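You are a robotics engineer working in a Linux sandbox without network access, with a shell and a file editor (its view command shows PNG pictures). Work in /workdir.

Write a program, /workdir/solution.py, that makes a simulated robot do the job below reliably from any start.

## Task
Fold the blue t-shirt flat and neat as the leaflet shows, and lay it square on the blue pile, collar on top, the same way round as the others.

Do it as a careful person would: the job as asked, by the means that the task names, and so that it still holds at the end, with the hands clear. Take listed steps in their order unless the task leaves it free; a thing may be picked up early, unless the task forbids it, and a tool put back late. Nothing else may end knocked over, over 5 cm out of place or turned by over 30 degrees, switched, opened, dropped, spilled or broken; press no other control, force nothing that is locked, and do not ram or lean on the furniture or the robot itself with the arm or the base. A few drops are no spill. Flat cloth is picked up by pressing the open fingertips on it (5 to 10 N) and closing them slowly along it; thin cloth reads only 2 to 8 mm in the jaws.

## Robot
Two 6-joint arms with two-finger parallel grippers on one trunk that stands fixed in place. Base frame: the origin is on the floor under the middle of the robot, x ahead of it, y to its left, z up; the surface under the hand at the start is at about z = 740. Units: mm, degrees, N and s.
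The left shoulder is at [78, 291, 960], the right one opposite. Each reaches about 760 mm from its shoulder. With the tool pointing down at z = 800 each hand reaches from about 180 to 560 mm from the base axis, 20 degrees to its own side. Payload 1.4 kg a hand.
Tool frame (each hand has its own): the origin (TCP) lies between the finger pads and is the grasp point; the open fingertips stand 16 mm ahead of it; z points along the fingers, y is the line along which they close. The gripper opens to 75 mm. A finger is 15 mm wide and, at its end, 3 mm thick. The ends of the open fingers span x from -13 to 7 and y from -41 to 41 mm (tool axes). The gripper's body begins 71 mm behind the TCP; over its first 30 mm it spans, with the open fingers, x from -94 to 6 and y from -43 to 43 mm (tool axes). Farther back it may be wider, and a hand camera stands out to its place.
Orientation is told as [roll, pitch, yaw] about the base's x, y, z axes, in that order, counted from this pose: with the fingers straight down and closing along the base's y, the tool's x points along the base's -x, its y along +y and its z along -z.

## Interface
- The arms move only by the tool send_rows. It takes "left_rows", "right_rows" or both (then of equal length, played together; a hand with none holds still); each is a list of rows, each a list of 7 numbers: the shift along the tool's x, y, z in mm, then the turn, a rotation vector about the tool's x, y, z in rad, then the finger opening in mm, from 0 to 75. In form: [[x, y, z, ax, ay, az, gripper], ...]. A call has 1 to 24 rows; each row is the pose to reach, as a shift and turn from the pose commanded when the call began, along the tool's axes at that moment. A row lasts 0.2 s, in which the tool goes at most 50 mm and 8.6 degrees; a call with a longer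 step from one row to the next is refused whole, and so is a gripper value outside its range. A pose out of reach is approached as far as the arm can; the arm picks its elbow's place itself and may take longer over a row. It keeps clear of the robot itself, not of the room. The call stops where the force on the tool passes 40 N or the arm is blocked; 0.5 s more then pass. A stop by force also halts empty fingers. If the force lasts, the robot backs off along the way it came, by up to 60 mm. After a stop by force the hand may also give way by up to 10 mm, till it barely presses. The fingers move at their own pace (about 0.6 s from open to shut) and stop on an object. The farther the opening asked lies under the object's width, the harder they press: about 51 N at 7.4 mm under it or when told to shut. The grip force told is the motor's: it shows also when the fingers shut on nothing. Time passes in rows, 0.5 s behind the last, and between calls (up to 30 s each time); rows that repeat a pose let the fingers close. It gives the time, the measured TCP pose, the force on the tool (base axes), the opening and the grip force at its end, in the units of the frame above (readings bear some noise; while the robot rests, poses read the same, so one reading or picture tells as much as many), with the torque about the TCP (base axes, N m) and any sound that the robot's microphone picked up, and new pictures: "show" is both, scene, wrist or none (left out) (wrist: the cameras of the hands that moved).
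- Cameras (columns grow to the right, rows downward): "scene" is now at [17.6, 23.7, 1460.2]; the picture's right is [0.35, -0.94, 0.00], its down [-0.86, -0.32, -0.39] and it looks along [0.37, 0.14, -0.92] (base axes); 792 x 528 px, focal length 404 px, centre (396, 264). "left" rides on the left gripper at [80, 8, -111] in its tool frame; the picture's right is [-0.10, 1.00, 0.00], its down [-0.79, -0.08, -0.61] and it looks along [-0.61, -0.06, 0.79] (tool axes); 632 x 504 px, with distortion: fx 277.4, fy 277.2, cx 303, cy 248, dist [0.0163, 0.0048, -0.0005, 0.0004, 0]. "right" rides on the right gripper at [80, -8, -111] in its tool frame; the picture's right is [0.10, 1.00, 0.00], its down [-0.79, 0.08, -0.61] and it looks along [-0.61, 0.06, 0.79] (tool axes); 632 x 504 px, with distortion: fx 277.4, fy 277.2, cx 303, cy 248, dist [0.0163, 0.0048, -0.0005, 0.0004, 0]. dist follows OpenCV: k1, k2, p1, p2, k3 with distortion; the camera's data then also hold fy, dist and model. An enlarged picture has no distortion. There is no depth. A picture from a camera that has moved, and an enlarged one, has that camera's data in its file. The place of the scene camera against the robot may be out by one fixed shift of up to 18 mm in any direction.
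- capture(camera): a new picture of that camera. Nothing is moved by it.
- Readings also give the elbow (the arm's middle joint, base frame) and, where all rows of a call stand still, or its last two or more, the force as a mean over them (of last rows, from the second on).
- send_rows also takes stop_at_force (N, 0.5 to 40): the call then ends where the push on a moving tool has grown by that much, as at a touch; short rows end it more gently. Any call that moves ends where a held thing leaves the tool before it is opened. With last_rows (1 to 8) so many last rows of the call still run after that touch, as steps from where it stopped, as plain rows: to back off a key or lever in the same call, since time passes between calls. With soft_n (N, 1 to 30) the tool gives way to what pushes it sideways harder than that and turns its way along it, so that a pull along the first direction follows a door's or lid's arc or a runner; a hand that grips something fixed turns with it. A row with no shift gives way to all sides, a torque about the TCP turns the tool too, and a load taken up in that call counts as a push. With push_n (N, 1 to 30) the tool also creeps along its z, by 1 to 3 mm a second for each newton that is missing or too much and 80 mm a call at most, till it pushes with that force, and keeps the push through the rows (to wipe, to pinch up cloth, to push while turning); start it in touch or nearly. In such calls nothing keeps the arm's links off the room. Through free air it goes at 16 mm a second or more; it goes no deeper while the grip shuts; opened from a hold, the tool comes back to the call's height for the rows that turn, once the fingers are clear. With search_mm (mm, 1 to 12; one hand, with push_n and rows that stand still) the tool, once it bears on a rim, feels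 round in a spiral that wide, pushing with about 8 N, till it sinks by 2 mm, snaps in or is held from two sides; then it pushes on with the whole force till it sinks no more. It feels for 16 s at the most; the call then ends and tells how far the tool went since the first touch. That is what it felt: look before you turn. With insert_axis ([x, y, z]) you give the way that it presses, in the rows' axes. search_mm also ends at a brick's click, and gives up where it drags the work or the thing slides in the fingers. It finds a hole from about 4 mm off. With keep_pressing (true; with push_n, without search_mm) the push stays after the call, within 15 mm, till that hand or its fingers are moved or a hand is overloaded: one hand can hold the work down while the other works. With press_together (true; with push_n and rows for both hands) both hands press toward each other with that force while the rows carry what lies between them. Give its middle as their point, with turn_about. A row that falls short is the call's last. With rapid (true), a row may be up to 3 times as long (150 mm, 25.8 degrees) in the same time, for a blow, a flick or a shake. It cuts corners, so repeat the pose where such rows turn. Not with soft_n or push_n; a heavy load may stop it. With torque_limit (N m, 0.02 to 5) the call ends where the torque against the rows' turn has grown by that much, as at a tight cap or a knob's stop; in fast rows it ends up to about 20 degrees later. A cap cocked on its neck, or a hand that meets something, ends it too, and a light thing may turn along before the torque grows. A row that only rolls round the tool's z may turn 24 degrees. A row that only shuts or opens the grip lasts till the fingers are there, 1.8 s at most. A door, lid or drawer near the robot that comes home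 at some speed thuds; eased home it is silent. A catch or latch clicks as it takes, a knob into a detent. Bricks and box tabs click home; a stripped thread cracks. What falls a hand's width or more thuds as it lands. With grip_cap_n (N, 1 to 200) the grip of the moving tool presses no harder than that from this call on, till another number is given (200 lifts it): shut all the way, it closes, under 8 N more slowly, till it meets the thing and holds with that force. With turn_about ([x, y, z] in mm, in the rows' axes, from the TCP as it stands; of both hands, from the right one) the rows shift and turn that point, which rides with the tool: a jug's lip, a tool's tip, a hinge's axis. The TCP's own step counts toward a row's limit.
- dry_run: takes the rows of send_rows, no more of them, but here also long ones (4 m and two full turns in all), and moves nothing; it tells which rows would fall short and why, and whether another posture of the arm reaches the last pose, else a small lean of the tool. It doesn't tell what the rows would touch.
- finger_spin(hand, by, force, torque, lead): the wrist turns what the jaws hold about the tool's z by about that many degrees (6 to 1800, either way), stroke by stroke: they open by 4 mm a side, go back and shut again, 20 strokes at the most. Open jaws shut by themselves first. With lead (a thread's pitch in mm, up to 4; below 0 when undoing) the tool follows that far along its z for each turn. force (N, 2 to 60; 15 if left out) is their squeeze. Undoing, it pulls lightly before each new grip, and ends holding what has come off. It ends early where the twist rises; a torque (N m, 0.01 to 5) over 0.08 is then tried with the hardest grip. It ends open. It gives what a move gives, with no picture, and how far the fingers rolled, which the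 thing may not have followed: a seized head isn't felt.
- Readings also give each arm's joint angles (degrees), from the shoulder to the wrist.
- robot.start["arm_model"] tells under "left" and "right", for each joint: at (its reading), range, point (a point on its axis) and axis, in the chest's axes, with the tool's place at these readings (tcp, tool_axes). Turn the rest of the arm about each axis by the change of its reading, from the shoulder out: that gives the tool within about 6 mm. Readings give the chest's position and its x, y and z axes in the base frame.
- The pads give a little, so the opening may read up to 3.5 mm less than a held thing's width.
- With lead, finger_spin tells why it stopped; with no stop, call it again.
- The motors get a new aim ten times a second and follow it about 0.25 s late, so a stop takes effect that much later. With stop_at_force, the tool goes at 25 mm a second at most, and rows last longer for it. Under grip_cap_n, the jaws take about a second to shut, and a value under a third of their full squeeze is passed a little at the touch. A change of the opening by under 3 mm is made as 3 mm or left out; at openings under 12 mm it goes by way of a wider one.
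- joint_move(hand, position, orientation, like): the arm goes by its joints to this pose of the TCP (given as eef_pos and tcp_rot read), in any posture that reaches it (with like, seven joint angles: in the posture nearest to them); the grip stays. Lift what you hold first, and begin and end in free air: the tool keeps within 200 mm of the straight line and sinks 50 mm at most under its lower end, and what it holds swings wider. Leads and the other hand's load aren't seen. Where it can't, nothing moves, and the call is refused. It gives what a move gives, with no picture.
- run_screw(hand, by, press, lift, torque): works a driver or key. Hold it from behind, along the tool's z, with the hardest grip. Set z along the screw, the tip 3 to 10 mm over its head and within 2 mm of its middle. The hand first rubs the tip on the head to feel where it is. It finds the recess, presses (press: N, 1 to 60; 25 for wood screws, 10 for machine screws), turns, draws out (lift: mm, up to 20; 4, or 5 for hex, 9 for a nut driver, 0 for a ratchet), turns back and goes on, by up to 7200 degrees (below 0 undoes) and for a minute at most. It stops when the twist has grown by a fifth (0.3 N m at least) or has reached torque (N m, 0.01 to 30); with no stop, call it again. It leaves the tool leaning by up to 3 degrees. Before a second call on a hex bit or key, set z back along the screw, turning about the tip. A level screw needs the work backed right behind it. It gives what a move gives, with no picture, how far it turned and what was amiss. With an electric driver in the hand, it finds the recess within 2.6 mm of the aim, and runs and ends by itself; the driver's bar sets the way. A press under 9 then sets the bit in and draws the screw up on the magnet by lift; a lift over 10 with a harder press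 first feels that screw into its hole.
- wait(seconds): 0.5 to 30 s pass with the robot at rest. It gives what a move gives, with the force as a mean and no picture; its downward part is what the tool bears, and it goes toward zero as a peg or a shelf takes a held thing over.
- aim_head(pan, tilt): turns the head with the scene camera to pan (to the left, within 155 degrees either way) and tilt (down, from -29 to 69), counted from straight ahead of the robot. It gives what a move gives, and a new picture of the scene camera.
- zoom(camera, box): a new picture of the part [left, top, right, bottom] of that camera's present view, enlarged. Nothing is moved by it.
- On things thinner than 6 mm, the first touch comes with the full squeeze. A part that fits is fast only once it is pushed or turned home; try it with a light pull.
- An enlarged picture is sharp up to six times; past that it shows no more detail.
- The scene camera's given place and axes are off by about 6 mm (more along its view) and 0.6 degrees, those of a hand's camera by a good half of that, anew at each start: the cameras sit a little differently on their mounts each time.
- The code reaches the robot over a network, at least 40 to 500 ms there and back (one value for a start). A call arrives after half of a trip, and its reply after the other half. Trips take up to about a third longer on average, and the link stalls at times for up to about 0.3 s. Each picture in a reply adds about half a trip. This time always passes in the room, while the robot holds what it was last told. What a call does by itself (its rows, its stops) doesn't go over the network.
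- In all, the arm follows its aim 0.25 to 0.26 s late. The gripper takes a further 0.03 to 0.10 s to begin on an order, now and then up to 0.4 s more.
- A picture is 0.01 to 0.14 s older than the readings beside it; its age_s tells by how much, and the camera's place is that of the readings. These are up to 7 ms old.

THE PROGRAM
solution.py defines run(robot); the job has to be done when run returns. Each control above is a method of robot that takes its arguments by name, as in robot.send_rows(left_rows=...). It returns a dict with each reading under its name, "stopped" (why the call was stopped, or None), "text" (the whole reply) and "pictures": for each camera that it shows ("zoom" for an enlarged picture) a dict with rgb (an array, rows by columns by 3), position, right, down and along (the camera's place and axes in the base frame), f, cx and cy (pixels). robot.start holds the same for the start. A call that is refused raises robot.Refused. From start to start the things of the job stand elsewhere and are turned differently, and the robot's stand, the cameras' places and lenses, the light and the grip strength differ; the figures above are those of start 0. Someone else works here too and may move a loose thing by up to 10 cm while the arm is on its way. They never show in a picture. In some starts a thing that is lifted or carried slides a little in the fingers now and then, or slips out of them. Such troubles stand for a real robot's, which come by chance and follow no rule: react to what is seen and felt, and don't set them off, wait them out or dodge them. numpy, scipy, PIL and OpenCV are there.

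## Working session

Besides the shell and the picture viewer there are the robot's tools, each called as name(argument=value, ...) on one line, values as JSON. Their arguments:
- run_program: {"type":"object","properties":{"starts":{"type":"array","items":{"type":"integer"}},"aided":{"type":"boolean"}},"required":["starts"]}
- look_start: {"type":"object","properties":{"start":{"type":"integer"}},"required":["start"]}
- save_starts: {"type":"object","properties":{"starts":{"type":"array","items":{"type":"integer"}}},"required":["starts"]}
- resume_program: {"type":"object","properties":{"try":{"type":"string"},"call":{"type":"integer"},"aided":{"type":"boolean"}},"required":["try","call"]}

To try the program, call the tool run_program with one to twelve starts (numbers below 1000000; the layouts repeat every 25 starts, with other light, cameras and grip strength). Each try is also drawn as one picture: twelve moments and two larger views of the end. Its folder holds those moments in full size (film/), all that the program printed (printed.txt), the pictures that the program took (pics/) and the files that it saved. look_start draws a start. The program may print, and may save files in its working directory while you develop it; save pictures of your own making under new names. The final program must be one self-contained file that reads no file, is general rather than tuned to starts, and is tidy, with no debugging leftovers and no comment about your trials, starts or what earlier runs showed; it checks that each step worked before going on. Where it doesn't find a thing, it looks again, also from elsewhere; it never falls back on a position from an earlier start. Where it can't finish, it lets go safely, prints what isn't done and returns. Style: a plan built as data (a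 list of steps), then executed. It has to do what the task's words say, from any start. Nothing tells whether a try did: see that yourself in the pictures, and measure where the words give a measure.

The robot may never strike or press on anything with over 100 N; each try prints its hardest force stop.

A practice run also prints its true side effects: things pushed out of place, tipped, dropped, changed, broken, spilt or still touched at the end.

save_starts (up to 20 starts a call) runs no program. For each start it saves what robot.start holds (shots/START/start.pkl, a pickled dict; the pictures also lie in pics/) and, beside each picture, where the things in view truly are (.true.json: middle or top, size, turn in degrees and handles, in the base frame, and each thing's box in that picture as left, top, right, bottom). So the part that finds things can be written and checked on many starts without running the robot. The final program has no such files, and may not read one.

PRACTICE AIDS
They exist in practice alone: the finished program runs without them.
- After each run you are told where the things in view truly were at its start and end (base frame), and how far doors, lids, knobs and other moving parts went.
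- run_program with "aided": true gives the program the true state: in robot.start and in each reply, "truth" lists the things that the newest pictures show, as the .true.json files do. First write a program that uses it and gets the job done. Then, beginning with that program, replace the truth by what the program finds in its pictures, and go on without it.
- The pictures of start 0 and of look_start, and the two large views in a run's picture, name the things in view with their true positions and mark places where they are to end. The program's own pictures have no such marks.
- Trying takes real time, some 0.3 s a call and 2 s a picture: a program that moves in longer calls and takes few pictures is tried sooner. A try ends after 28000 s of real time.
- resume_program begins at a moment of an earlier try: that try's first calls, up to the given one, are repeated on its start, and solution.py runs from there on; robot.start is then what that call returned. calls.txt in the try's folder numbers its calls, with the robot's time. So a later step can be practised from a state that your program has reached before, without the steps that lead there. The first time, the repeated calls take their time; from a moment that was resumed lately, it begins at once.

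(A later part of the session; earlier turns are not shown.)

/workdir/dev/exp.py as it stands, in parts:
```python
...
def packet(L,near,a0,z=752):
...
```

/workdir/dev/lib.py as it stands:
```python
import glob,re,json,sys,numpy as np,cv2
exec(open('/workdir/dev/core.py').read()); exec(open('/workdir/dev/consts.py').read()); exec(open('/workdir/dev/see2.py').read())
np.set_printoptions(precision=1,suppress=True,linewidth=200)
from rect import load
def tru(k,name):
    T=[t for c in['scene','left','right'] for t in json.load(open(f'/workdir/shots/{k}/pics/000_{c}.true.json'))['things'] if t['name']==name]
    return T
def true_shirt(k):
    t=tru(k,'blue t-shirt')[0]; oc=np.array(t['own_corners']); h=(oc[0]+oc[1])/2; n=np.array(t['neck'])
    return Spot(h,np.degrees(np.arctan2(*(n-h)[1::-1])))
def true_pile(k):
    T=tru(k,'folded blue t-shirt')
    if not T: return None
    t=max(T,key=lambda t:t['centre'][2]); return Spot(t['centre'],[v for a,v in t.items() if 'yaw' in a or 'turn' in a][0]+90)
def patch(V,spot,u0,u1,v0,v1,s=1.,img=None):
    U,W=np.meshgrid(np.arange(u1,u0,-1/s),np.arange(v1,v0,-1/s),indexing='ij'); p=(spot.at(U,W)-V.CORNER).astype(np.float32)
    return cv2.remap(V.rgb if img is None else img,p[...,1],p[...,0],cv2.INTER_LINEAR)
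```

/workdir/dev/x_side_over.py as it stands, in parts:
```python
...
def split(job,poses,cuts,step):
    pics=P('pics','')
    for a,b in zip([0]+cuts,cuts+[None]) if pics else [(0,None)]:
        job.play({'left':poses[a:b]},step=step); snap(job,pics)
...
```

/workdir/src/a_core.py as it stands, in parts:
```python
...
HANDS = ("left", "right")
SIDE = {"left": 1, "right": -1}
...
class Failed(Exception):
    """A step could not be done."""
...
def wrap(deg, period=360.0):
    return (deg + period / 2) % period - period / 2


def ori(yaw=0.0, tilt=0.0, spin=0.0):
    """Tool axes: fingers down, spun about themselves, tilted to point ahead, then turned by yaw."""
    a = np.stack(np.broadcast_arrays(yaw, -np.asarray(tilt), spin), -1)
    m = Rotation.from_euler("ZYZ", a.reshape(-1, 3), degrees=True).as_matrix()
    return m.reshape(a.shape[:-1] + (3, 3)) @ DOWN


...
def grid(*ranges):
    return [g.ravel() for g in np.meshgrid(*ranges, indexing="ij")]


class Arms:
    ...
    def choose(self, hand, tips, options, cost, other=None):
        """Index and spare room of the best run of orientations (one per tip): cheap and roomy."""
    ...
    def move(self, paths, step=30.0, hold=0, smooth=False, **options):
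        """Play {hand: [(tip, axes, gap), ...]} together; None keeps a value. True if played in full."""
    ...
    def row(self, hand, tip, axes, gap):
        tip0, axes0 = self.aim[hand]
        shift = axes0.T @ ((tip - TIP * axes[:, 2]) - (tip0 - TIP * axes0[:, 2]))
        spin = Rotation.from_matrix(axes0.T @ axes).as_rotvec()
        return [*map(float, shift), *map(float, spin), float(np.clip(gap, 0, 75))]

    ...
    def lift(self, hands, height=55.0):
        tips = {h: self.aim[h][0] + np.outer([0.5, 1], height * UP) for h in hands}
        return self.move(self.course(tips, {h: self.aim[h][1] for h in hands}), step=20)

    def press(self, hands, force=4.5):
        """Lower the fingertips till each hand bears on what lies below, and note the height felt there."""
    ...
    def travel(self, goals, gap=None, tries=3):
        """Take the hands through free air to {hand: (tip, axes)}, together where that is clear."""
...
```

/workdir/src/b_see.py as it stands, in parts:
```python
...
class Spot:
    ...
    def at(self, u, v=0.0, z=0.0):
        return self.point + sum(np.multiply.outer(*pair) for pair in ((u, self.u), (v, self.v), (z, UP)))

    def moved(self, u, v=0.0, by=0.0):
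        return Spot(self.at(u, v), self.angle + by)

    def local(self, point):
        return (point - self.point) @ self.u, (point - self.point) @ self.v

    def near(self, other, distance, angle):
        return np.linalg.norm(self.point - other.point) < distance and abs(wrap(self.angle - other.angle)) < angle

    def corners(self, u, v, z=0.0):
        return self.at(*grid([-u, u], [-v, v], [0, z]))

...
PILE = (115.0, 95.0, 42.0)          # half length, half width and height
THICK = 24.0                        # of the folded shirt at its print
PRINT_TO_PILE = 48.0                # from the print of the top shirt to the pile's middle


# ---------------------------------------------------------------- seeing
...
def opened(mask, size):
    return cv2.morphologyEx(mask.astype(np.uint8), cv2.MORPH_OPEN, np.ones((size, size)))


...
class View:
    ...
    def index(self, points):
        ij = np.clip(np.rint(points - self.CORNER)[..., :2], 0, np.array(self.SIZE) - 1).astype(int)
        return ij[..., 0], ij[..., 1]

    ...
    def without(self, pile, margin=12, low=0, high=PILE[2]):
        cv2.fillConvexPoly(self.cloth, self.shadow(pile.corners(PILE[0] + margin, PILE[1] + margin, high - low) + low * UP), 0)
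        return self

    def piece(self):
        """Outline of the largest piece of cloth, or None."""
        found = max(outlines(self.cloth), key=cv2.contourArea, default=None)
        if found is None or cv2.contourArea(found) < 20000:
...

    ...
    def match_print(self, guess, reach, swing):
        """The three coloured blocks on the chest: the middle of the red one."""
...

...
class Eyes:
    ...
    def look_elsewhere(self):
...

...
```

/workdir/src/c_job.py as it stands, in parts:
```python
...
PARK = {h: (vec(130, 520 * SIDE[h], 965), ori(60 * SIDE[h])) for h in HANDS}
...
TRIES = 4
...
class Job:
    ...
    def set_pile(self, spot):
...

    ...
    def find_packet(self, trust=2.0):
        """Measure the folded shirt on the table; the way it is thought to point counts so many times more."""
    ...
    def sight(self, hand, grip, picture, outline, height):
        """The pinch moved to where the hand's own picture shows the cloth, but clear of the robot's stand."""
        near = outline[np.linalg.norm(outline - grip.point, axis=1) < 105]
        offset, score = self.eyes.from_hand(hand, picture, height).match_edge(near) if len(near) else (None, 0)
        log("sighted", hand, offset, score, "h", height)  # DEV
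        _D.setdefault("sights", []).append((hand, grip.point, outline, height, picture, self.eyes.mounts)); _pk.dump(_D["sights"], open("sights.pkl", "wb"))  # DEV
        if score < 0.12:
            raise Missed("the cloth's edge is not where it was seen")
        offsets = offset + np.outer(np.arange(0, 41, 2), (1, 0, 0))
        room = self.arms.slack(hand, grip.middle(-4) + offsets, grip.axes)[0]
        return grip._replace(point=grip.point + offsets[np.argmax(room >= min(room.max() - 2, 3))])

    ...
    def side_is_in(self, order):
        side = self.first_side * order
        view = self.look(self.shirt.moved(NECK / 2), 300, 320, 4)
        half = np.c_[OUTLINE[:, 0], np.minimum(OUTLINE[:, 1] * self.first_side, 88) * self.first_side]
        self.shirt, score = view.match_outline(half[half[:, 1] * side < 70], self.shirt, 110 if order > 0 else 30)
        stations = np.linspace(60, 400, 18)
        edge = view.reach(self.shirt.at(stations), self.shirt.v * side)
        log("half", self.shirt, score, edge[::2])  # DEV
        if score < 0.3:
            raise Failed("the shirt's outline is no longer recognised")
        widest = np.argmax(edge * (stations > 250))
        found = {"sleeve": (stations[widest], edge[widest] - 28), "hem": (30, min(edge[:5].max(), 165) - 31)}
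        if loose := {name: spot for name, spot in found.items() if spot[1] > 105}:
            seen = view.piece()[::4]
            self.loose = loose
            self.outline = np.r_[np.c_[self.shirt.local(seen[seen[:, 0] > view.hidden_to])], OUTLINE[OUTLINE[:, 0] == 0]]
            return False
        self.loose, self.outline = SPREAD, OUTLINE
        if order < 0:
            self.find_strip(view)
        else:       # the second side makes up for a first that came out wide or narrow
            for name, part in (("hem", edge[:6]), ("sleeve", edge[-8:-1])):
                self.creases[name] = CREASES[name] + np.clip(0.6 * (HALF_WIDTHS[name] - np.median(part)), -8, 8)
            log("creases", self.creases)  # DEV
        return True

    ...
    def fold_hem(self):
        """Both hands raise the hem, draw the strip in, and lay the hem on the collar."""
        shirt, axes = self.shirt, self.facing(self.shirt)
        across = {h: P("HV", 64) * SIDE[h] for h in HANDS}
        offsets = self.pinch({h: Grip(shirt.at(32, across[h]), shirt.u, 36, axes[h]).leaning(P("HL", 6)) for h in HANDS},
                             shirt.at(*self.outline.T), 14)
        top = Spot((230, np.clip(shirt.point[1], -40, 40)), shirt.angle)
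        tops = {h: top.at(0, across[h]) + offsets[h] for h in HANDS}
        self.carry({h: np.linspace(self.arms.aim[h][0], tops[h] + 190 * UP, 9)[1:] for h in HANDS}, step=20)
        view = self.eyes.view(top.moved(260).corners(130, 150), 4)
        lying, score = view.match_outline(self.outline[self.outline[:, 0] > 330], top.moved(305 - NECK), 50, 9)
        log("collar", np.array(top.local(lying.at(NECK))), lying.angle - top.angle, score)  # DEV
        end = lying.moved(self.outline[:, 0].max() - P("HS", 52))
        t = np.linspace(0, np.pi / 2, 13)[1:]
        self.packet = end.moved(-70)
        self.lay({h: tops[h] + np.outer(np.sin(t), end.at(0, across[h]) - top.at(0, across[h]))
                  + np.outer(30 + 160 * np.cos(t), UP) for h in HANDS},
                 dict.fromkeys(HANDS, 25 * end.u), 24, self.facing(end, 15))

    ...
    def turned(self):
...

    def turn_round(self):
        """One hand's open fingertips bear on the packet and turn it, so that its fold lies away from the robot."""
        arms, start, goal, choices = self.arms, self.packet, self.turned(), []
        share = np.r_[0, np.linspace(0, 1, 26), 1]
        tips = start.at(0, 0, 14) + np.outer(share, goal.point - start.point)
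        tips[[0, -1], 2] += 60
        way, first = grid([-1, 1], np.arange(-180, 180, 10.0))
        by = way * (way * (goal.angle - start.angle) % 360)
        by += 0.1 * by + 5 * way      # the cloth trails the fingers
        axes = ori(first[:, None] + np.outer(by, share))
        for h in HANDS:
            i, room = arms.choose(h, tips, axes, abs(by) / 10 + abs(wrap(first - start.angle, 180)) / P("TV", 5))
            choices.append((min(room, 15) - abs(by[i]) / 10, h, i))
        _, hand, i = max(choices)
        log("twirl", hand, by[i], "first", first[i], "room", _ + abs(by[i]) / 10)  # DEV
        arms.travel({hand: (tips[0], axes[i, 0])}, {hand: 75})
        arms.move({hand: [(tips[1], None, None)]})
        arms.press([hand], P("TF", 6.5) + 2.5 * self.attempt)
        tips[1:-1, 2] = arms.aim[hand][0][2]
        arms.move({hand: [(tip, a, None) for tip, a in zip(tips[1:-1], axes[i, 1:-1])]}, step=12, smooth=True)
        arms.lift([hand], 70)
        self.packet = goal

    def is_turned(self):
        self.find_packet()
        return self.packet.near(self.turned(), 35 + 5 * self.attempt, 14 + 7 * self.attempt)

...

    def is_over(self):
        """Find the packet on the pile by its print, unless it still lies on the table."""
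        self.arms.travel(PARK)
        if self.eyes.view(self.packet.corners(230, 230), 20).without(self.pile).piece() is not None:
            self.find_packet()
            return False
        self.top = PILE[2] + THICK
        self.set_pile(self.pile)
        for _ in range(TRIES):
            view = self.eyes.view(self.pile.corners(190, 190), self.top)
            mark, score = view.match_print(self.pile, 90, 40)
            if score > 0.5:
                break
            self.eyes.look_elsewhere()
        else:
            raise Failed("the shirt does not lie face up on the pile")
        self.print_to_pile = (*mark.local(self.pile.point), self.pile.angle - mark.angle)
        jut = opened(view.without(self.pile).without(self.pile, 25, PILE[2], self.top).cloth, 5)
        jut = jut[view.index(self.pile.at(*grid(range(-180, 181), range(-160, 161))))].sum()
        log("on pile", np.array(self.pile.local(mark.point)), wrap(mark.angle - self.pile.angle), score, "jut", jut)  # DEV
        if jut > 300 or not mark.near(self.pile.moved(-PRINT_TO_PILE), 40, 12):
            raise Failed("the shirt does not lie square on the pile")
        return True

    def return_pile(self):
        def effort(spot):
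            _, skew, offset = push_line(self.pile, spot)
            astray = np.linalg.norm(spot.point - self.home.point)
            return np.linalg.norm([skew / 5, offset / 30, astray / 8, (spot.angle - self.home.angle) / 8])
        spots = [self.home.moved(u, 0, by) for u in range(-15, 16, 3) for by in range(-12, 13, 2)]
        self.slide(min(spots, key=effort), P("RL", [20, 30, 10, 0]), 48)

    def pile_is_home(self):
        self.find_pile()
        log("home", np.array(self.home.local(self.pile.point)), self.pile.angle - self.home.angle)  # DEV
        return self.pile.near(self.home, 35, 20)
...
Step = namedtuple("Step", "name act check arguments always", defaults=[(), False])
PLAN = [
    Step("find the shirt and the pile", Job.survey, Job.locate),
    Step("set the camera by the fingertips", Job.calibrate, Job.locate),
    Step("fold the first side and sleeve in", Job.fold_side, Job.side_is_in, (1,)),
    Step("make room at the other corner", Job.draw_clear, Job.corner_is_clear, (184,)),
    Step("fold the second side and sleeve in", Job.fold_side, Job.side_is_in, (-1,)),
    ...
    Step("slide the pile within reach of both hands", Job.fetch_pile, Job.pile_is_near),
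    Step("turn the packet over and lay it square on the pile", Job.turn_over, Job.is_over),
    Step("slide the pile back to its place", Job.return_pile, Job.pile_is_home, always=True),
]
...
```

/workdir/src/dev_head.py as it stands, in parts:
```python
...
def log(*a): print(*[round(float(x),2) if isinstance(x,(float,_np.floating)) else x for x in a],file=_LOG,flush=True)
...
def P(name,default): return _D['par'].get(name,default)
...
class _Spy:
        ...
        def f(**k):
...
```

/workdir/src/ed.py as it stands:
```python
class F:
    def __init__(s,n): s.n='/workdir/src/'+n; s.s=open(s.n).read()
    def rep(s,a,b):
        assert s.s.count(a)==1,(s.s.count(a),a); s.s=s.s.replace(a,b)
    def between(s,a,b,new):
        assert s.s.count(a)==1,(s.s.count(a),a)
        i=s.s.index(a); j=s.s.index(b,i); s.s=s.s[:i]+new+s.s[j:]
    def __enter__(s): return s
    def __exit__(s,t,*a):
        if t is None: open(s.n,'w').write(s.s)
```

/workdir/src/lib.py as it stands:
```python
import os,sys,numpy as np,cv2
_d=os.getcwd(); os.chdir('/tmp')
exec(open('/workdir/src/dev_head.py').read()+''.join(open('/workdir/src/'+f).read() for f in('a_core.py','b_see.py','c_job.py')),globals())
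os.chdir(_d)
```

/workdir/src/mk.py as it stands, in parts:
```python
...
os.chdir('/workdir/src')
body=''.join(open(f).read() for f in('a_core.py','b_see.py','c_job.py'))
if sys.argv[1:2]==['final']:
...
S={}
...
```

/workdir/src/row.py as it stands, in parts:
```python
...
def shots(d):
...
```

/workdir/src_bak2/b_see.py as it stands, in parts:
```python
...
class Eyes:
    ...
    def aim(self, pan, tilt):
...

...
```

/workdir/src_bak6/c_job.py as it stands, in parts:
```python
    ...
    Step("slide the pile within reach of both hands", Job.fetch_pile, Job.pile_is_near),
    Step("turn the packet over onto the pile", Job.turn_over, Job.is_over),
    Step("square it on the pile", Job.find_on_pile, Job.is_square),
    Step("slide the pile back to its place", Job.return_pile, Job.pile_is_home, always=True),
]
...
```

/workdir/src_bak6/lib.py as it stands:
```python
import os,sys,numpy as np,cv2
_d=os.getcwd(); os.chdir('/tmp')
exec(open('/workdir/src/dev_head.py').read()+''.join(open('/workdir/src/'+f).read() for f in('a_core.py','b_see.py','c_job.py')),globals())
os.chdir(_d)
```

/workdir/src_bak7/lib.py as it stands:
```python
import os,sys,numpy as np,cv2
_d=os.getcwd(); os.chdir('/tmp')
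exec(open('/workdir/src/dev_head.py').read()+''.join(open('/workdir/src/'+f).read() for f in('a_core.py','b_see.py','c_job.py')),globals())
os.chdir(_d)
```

View /workdir/pics/m.png

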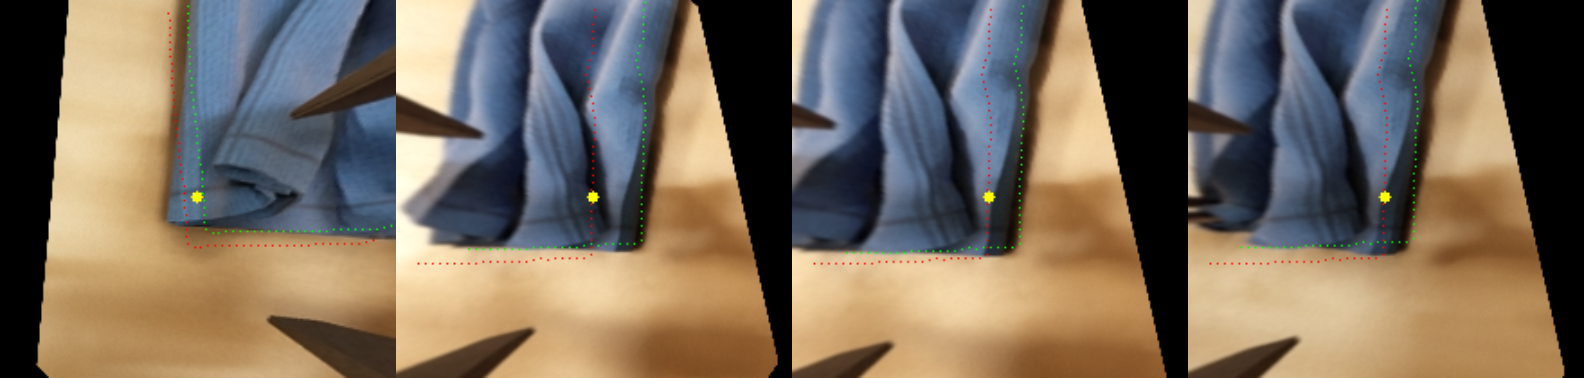

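```bash
cd /workdir/runs; python3 - <<'E'
import glob,re,numpy as np
for r in('046','047','051'):
  out=[]
  for d in sorted(glob.glob(r+'_*')):
    L=open(d+'/log.txt').read()
    if 'STEP 8' not in L: continue
    S=L[L.index('STEP 6'):L.index('STEP 7')]; ln=re.findall(r'^packet.*length (\S+)',L,re.M)
    m=list(re.finditer(r'TRUTH c (\[.*?\]) own (\[\[.*?\]\]) top (\S+) neck (\[.*?\]) corners (\[\[.*?\]\])',S))[-1]
    own,neck,cs=map(np.array,(eval(m[2]),eval(m[4]),eval(m[5]))); fold=np.sort(cs[:,0])[:2].mean()
    out.append(f"{d[-3:]}: {ln[0][:3]}>{ln[-1][:3]} nf{neck[0]-fold:.0f} h{(own[:2,0]-neck[0]).round().astype(int)}")
  print(r,'; '.join(out))
E
sed -n '/^STEP 9/,/^STEP 10/p' 051_start233/log.txt | grep -v "^zoom\|^course" | grep -A30 "sighted" | tail -30 | grep -vE "gap 4[34]" | cut -c1-165
cd ../src; cat > t188.py <<'E'
from lib import *
import row,sheet,glob,re,time
ims=[]
for s in (227,233,249,242):
    d=f'/workdir/runs/051_start{s}'; Z,err=row.shots(d); fs=sorted(glob.glob(d+'/pics/*.png'))
    z=Z[9][-3][0]; k=fs.index(z); l=[f for f in fs[:k] if 'left' in f][-1]; r=[f for f in fs[:k] if 'right' in f][-1]
    ims.append(np.vstack([cv2.resize(cv2.imread(z),(450,300))]+[cv2.resize(cv2.imread(f)[:400],(450,285)) for f in (l,r)]))
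cv2.imwrite('/workdir/pics/m.png',np.hstack(ims))
E
python3 t188.py
```

```text
046 175: 209>218 nf204 h[ 3 -5]; 177: 206>214 nf194 h[23 11]; 178: 204>215 nf207 h[-23   3]; 182: 214>212 nf190 h[16  5]; 183: 207>216 nf200 h[13 -4]; 185: 209>217 nf196 h[-3  1]; 187: 202>208 nf198 h[12 11]; 188: 218>220 nf204 h[  9 -14]; 189: 202>214 nf208 h[-12 -16]; 192: 210>212 nf202 h[5 3]; 195: 216>215 nf200 h[15  2]; 198: 205>216 nf202 h[ 6 -2]
sighted left [-6. -4.  0.] 0.44 h 4.37
sighted right [ 6. -8.  0.] 0.46 h -1.02
  t=217.0 l aim [441.   -2.  743.3] err [ 9.3 -3.8  5.9] ori [-87.  21.  -7.] F [1.7, 0.0, 8.7] gap 7.5
  t=217.0 r aim [ 453. -129.  742.] err [5.  9.7 3.2] ori [87. 37.  7.] F [2.8, -1.8, 7.3] gap 8.2
  t=222.3 l aim [665.4 170.9 980. ] err [-2.3 -1.  -0.5] ori [-118.   14.   50.] F [-3.3, -0.1, -1.4] gap 7.1
  t=222.3 r aim [637.7  48.4 980. ] err [-7.3  5.  -3.6] ori [106.  22. -54.] F [-2.0, -0.5, -2.3] gap 7.1
  t=223.3 l aim [686.  183.8 980. ] err [-0.9 -2.2 -1.3] ori [-119.   13.   51.] F [-2.9, 0.1, -0.8] gap 7.1
  t=223.3 r aim [656.2  61.4 980. ] err [-8.1  5.5 -4.6] ori [105.  21. -54.] F [0.9, 1.8, -0.1] gap 7.1
  TRUTH c [663.0, 124.0, 914.0] own [[687.0, 179.0, 797.0], [648.0, 96.0, 803.0], [671.0, 155.0, 869.0], [660.0, 92.0, 902.0]] top 1003.0 neck [677.0, 102.0, 806.0] 
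  TRUTH pile [549.0, 154.0, 771.0] -14.0 0
pile Spot((545.8,153.2),-13.7) 0.86
  t=227.1 l aim [486.9 232.4 804. ] err [ 1.4 -2.6  1.4] ori [-108.   20.   12.] F [0.3, 0.5, 1.0] gap 7.1
  t=227.1 r aim [457. 110. 804.] err [-2.   2.   1.6] ori [ 85.  34. -14.] F [0.8, 1.5, 0.8] gap 6.8
  TRUTH c [521.0, 153.0, 798.0] own [[645.0, 175.0, 793.0], [597.0, 90.0, 787.0], [569.0, 177.0, 788.0], [522.0, 118.0, 800.0]] top 836.0 neck [610.0, 96.0, 784.0] c
  TRUTH pile [549.0, 154.0, 771.0] -14.0 0
  t=229.2 l aim [445.6 242.4 822.6] err [ 1.7 -0.9 -1.1] ori [-107.   20.   11.] F [1.7, -0.2, -0.5] gap 30.3
  t=229.2 r aim [415.7 120.  822.6] err [-5.7  3.1 -2. ] ori [ 84.  35. -12.] F [1.6, 1.1, -0.1] gap 29.9
  t=230.6 l aim [445.6 242.4 867.6] err [-0.7 -0.2  0.1] ori [-107.   20.   11.] F [-0.7, -0.2, -1.5] gap 30.3
  t=230.6 r aim [415.7 120.  867.6] err [-6.   3.4 -5. ] ori [ 84.  34. -12.] F [0.1, -1.1, -1.3] gap 29.9
  t=235.9 l aim [130. 520. 965.] err [ 1.2  0.5 -0.4] ori [60.  0.  0.] F [0.7, 0.8, -0.1] gap 30.3
  t=235.9 r aim [ 130. -520.  965.] err [-4.1  3.2 -4. ] ori [-60.   0.   0.] F [0.4, -1.3, 1.1] gap 29.9
  TRUTH c [518.0, 154.0, 795.0] own [[645.0, 175.0, 793.0], [598.0, 90.0, 786.0], [569.0, 177.0, 788.0], [523.0, 118.0, 800.0]] top 815.0 neck [611.0, 96.0, 783.0] c
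  TRUTH c [518.0, 154.0, 795.0] own [[645.0, 175.0, 793.0], [598.0, 90.0, 786.0], [569.0, 177.0, 788.0], [523.0, 118.0, 800.0]] top 815.0 neck [611.0, 96.0, 783.0] c
on pile [-56.2 -12.7] -13.67 0.85 jut 0
FAILED turn the packet over and lay it square on the pile the shirt does not lie square on the pile
  t=237.3 l aim [130. 520. 965.] err [ 1.2  0.4 -0.5] ori [60.  0.  0.] F [1.2, 0.8, -0.2] gap 30.3
  t=237.3 r aim [ 130. -520.  965.] err [-4.2  3.4 -4.1] ori [-60.   0.   0.] F [-0.4, -0.1, 0.8] gap 29.9
STEP 10 slide the pile back to its place call 162 t 237.3Traceback (most recent call last):
  File "<stdin>", line 8, in <module>
IndexError: list index out of range
```

View /workdir/pics/m.png

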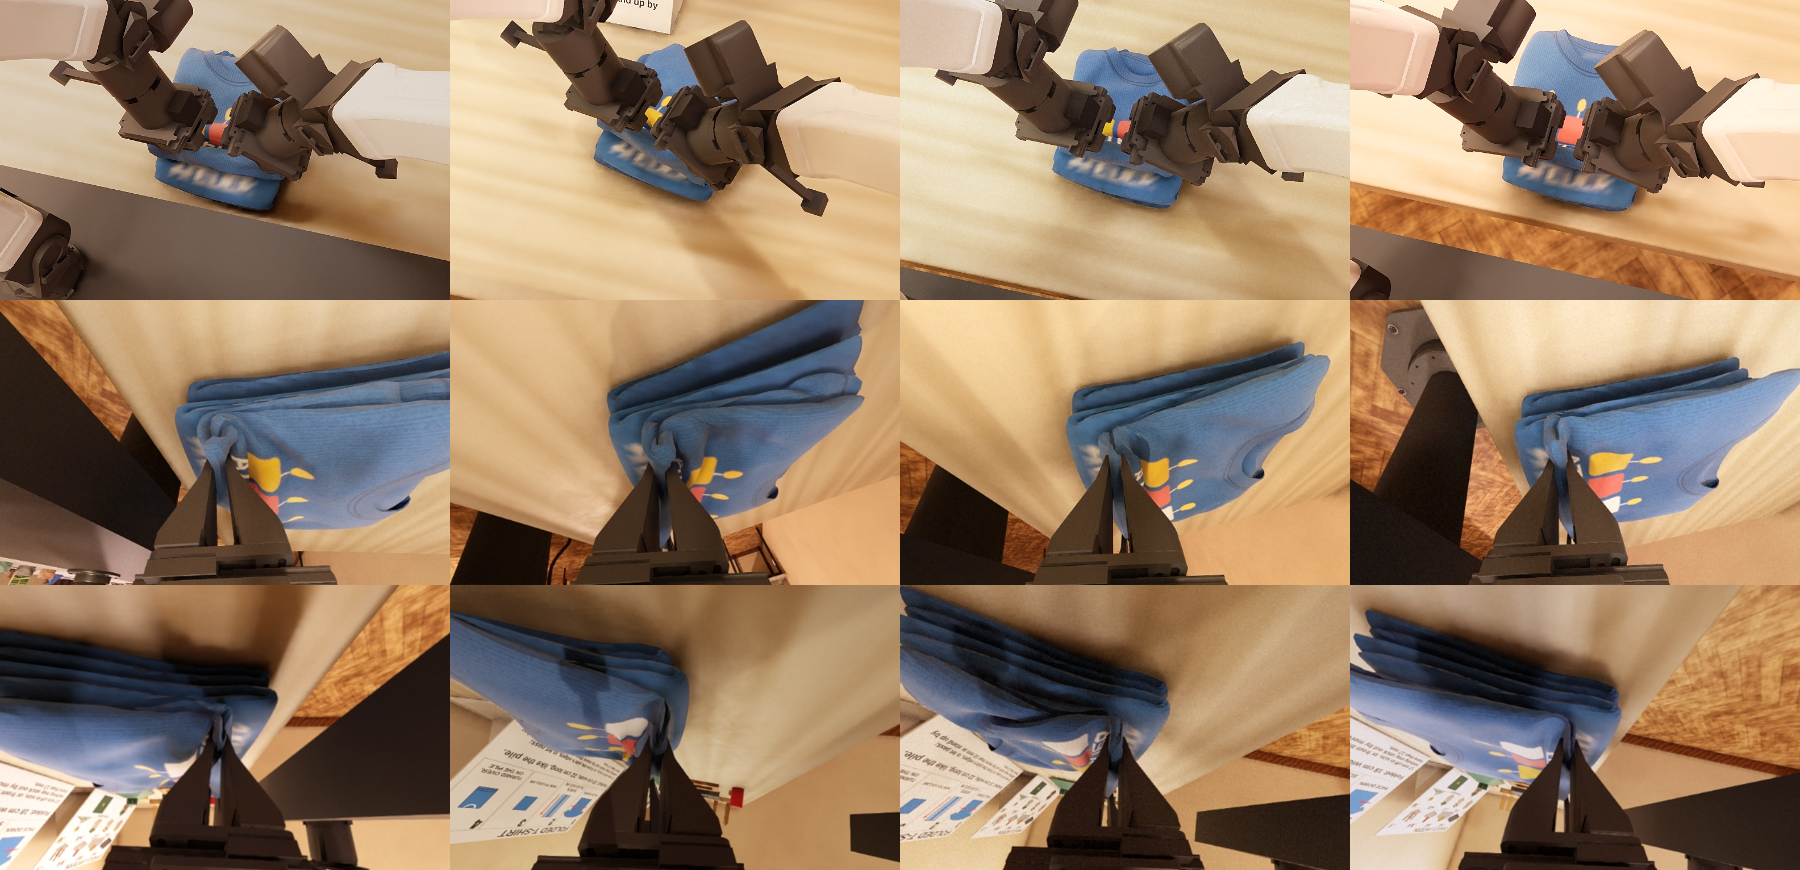

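```bash
cd /workdir/src; cat > op.py <<'E'
import re,glob,sys,numpy as np
R=[]
for r in sys.argv[1].split(','):
 for d in sorted(glob.glob(f'/workdir/runs/{r}_*')):
    L=open(d+'/log.txt').read()
    for m in re.finditer(r'^on pile \[(.*?)\] (\S+) (\S+) jut (\S+)',L,re.M):
        S=L[:m.start()]; t=list(re.finditer(r'TRUTH c (\[.*?\]) own (\[\[.*?\]\]) top (\S+) neck (\[.*?\]) corners (\[\[.*?\]\])',S))[-1]
        pl=re.findall(r'TRUTH pile (\[.*?\]) (\S+)',S)[-1]; p=np.array(eval(pl[0]))[:2]; a=np.radians(float(pl[1])); M=np.array([[np.cos(a),np.sin(a)],[-np.sin(a),np.cos(a)]])
        loc=lambda q:(np.array(q)[...,:2]-p)@M.T
        c,n,cs=loc(eval(t[1])),loc(eval(t[4])),loc(eval(t[5])); cs=cs[np.argsort(cs[:,0])]; f=cs[:2].mean(0); g=cs[2:].mean(0)
        ln=float(re.findall(r'^packet.*length (\S+)',L+'\npacket length 215',re.M)[-2:][0]); u,v=map(float,m[1].split())
        row=[u,v,float(m[2]),(n[0]+11+f[0])/2,(f[1]+g[1])/2,np.degrees(np.arctan2(g[1]-f[1],g[0]-f[0])),n[0]+11-f[0],ln,n[1]-g[1],float(t[3])]; R.append(row)
        if len(sys.argv)>2: print(d[-12:].replace('_start','/'),'seen u%4.0f v%4.0f a%4.0f | true mid u%4.0f v%4.0f a%4.0f len %3.0f (%3.0f) neck off%4.0f top %3.0f'%tuple(row),'jut',m[4],'pile',p,pl[1])
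R=np.array(R); 
if len(sys.argv)==2:
  for k,n in enumerate('uva'): print(n,'true mean/sd',R[:,3+k].mean().round(1),R[:,3+k].std().round(1),'true-seen',(R[:,3+k]-R[:,k]).mean().round(1),(R[:,3+k]-R[:,k]).std().round(1),'slope',np.polyfit(R[:,k],R[:,3+k],1).round(2))
  print('len',R[:,6].mean(),R[:,6].std(),(R[:,6]-R[:,7]).mean(),(R[:,6]-R[:,7]).std()); x=R[:,3]-R[:,0]+R[:,7]/2; print(x.mean(),x.std())
E
python3 op.py 047,051; python3 op.py 047,051 v
```

```text
u true mean/sd -2.0 11.7 true-seen 43.5 5.0 slope [ 0.8 34.5]
v true mean/sd -1.2 6.5 true-seen 5.3 6.7 slope [0.48 1.94]
a true mean/sd 0.4 5.4 true-seen -0.2 3.9 slope [ 0.7 -0. ]
len 210.8753533851506 12.396856801991397 -3.387804509586265 15.731098599395116
150.6344714457182 6.526298392619552
047/177 seen u -54 v -17 a  -2 | true mid u -11 v -12 a  -0 len 193 (214) neck off  -1 top 820 jut 0 pile [304. 173.] -3.0
047/178 seen u -45 v   3 a  -4 | true mid u -14 v -12 a -11 len 222 (218) neck off  14 top 821 jut 0 pile [366. 186.] 8.0
047/189 seen u -34 v  -2 a   0 | true mid u  10 v   8 a   2 len 223 (213) neck off -10 top 818 jut 0 pile [413. 180.] -4.0
047/201 seen u -50 v   1 a   4 | true mid u   1 v   6 a  10 len 197 (199) neck off  -8 top 821 jut 0 pile [381. 182.] 7.0
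047/207 seen u -42 v   1 a   1 | true mid u   4 v  -0 a   3 len 215 (214) neck off   6 top 817 jut 0 pile [364. 180.] 2.0
047/212 seen u -38 v -11 a  -0 | true mid u   6 v  -4 a  -3 len 221 (220) neck off  -0 top 817 jut 0 pile [507. 179.] -8.0
047/217 seen u -54 v  -6 a  13 | true mid u -11 v   7 a   8 len 203 (213) neck off  10 top 839 jut 0 pile [389. 180.] -1.0
047/222 seen u -44 v  -2 a   2 | true mid u  -4 v   1 a   4 len 216 (213) neck off   4 top 814 jut 0 pile [483. 181.] -6.0
051/226 seen u -96 v  -6 a   3 | true mid u -39 v  10 a   9 len 175 (237) neck off -25 top 822 jut 0 pile [374. 182.] 6.0
051/227 seen u -46 v  -4 a   3 | true mid u   2 v  -4 a  -2 len 198 (205) neck off  10 top 819 jut 0 pile [308. 176.] -3.0
051/230 seen u -38 v  -4 a  -7 | true mid u   6 v  -1 a  -4 len 216 (207) neck off -12 top 814 jut 0 pile [398. 181.] -3.0
051/233 seen u -56 v -13 a -14 | true mid u -17 v -10 a -10 len 204 (216) neck off -15 top 815 jut 0 pile [549. 154.] -14.0
051/234 seen u -41 v  -8 a  -6 | true mid u   3 v   1 a  -3 len 216 (217) neck off -14 top 815 jut 0 pile [461. 181.] -3.0
051/235 seen u -42 v -16 a   2 | true mid u  -1 v  -6 a   0 len 219 (216) neck off  -1 top 820 jut 0 pile [369. 180.] -1.0
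051/238 seen u -30 v   4 a   6 | true mid u  10 v   5 a   2 len 218 (217) neck off   5 top 820 jut 0 pile [356. 182.] 1.0
051/240 seen u -35 v -18 a  -3 | true mid u   5 v  -8 a  -2 len 221 (218) neck off -10 top 815 jut 0 pile [484. 177.] -6.0
051/242 seen u -35 v   3 a  -0 | true mid u  10 v   4 a  -1 len 217 (212) neck off   5 top 813 jut 0 pile [384. 179.] 0.0
051/244 seen u -41 v -15 a   3 | true mid u   3 v  -3 a   2 len 220 (215) neck off  -4 top 816 jut 0 pile [311. 177.] 1.0
051/249 seen u -42 v -14 a   9 | true mid u  -1 v  -3 a   4 len 212 (207) neck off   1 top 819 jut 0 pile [441. 178.] -5.0
```

```bash
cd /workdir/src; python3 - <<'E'
from ed import F
with F('b_see.py') as f:
    f.rep('''to the pile's middle
''','''to the pile's middle
PRINT_TO_COLLAR = 151.0
''')
with F('c_job.py') as f:
    f.rep('''        offsets = offset + np.outer(np.arange(0, 41, 2), (1, 0, 0))
''','''        offsets = offset + np.outer(np.linspace(0, max(-offset[0], 0), 12), (1, 0, 0))
''')
    f.rep('min(room.max() - 2, 3))])','min(room.max() - 2, 0))])')
    f.rep('''        across = {h: P("HV", 64) * SIDE[h] for h in HANDS}
''','''        edge = self.outline[self.outline[:, 0] < 60, 1]
        across = {h: np.clip((edge * SIDE[h]).max(initial=0) - 20, 56, 64) * SIDE[h] for h in HANDS}
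''')
    f.rep('P("HS", 52)','P("HS", 64)')
    f.rep('np.median(part)), -8, 8)','np.median(part)), -8, 14)')
    f.between('    def turn_round(self):','    def is_turned','''    def steer(self, start, goal, height, force):
        """One hand's open fingertips bear on the packet at the start, and shift and turn it to the goal."""
        arms, choices = self.arms, []
        share = np.r_[0, np.linspace(0, 1, 26), 1]
        tips = start.at(0, 0, height + 14) + np.outer(share, goal.point - start.point)
        tips[[0, -1], 2] += 60
        way, first = grid([-1, 1], np.arange(-180, 180, 10.0))
        by = way * (way * (goal.angle - start.angle) % 360)
        by += 0.1 * by + np.clip(by / 4, -5, 5)      # the cloth trails the fingers
        axes = ori(first[:, None] + np.outer(by, share))
        for h in HANDS:
            i, room = arms.choose(h, tips, axes, abs(by) / 10 + abs(wrap(first - start.angle, 180)) / 5)
            choices.append((min(room, 15) - abs(by[i]) / 10, h, i))
        _, hand, i = max(choices)
        log("twirl", hand, by[i], "first", first[i], "room", _ + abs(by[i]) / 10)  # DEV
        arms.travel({hand: (tips[0], axes[i, 0])}, {hand: 75})
        arms.move({hand: [(tips[1], None, None)]})
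        arms.press([hand], force)
        tips[1:-1, 2] = arms.aim[hand][0][2]
        arms.move({hand: [(tip, a, None) for tip, a in zip(tips[1:-1], axes[i, 1:-1])]}, step=P("NS", 12), smooth=True, hold=2)
        arms.lift([hand], 70)

    def turn_round(self):
        """Turn the packet so that its fold lies away from the robot."""
        self.steer(self.packet, self.turned(), 0, P("TF", 6.5) + 2.5 * self.attempt)
        self.packet = self.turned()

''')
    f.between('    def is_over(self):','    def return_pile','''    def is_over(self):
        self.arms.travel(PARK)
        if self.eyes.view(self.packet.corners(230, 230), 20).without(self.pile).piece() is not None:
            self.find_packet()
            return False
        self.top = PILE[2] + THICK
        self.set_pile(self.pile)
        self.find_on_pile()
        return True

    def find_on_pile(self):
        """Find the packet on the pile by its print. Gives the area of cloth that shows beyond both."""
        self.arms.travel(PARK)
        for _ in range(TRIES):
            view = self.eyes.view(self.pile.corners(190, 190), self.top)
            mark, score = view.match_print(self.pile, 90, 40)
            if score > 0.5:
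                self.print_to_pile = (*mark.local(self.pile.point), self.pile.angle - mark.angle)
                self.packet = mark.moved(PRINT_TO_COLLAR - self.length / 2, 4)
                jut = opened(view.without(self.pile).without(self.pile, 25, PILE[2], self.top).cloth, 5)
                log("on pile", np.array(self.pile.local(mark.point)), wrap(mark.angle - self.pile.angle), score, "jut", jut[view.index(self.pile.at(*grid(range(-180, 181), range(-160, 161))))].sum())  # DEV
                return jut[view.index(self.pile.at(*grid(range(-180, 181), range(-160, 161))))].sum()
            self.eyes.look_elsewhere()
        raise Failed("the shirt does not lie face up on the pile")

    def square_up(self):
        """If the packet lies askew, draw it straight by the part that goes ahead."""
        if not self.packet.near(self.pile, P("SD", 13), P("SA", 8)):
            lead = np.clip(5 * self.packet.local(self.pile.point)[0], -50, 55)
            self.steer(self.packet.moved(lead), self.pile.moved(lead), self.top - 14, P("SF", 4.5))

    def is_square(self):
        return self.find_on_pile() < 300 and self.packet.near(self.pile, 14 + 3 * self.attempt, 8.5 + self.attempt)

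''')
    f.rep('''    Step("turn the packet over and lay it square on the pile", Job.turn_over, Job.is_over),
''','''    Step("turn the packet over onto the pile", Job.turn_over, Job.is_over),
    Step("set it square on the pile", Job.square_up, Job.is_square),
''')
E
cat > x_dev.py <<'E'

def _sq(self):
    if self.attempt==0: self.find_on_pile()
    self.square_up()
PLAN[10]=PLAN[10]._replace(act=_sq)
E
python3 mk.py STOP=10 'COMMON={"SD":10}' R=051_start233:10,047_start217:10,047_start177:10
```

```text
resume /workdir/runs/051_start233 call 162 t 237.3
resume /workdir/runs/047_start217 call 130 t 225.6
resume /workdir/runs/047_start177 call 170 t 270.7
```

```bash
cd /workdir; ls; ls src; wc -l src/*.py solution.py; cat src/x_dev.py
```

```text
__pycache__
dev
pics
runs
shots
solution.py
src
src_bak1
src_bak2
src_bak3
src_bak4
src_bak5
src_bak6
src_bak7
start0
tab.py
a_core.py
b_see.py
brief.sh
c_job.py
dev_head.py
dig.sh
e1.py
ed.py
fake.py
fin.py
flm.py
fw.py
hc.py
hem.py
lay.py
lib.py
mk.py
ms.py
op.py
pin.py
pr.py
row.py
sd.py
sf.py
sheet.py
sides.py
sl.py
t188.py
ws2.py
wsee.py
x_dev.py
   324 src/a_core.py
   267 src/b_see.py
   658 src/c_job.py
    47 src/dev_head.py
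    23 src/e1.py
    10 src/ed.py
    44 src/fake.py
    12 src/fin.py
     8 src/flm.py
    15 src/fw.py
    22 src/hc.py
    14 src/hem.py
    24 src/lay.py
     4 src/lib.py
    16 src/mk.py
    24 src/ms.py
    17 src/op.py
    14 src/pin.py
    22 src/pr.py
    26 src/row.py
    17 src/sd.py
    16 src/sf.py
    28 src/sheet.py
    22 src/sides.py
    12 src/sl.py
     8 src/t188.py
    20 src/ws2.py
    45 src/wsee.py
     5 src/x_dev.py
  1305 solution.py
  3069 total

def _sq(self):
    if self.attempt==0: self.find_on_pile()
    self.square_up()
PLAN[10]=PLAN[10]._replace(act=_sq)
```

resume_program(try="051_start233", call=162, aided=true)

```text
start 233: the program ran to its end; ended at 304 s after 53 calls; force stops 0; side effects: class pile was pushed out of place; picture: runs/052_start233/film.png
truly, at the start (base frame, mm): blue t-shirt middle [528.0, 50.0, 742.0], its own corners (two of the hem, then the upper outer ends) [[297.0, -117.0, 742.0], [297.0, 216.0, 742.0], [643.0, 302.0, 743.0], [643.0, -202.0, 743.0]], the middle of its top edge [731.0, 50.0, 742.0], 100% lying open; folded blue t-shirt middle [528.0, 471.0, 771.0], turned -62.0 degrees; folded blue t-shirt middle [535.0, 475.0, 750.0], turned -65.0 degrees
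truly, at the end (base frame, mm): blue t-shirt middle [519.0, 156.0, 794.0], its own corners (two of the hem, then the upper outer ends) [[646.0, 179.0, 793.0], [599.0, 90.0, 786.0], [570.0, 178.0, 788.0], [526.0, 119.0, 794.0]], the middle of its top edge [617.0, 104.0, 783.0], 27% lying open; red pillar candle middle [337.0, 670.0, 771.0], turned 90.0 degrees; candle socket middle [337.0, 755.0, 748.0], turned 90.0 degrees
The shirt is folded and lies on the pile.
```

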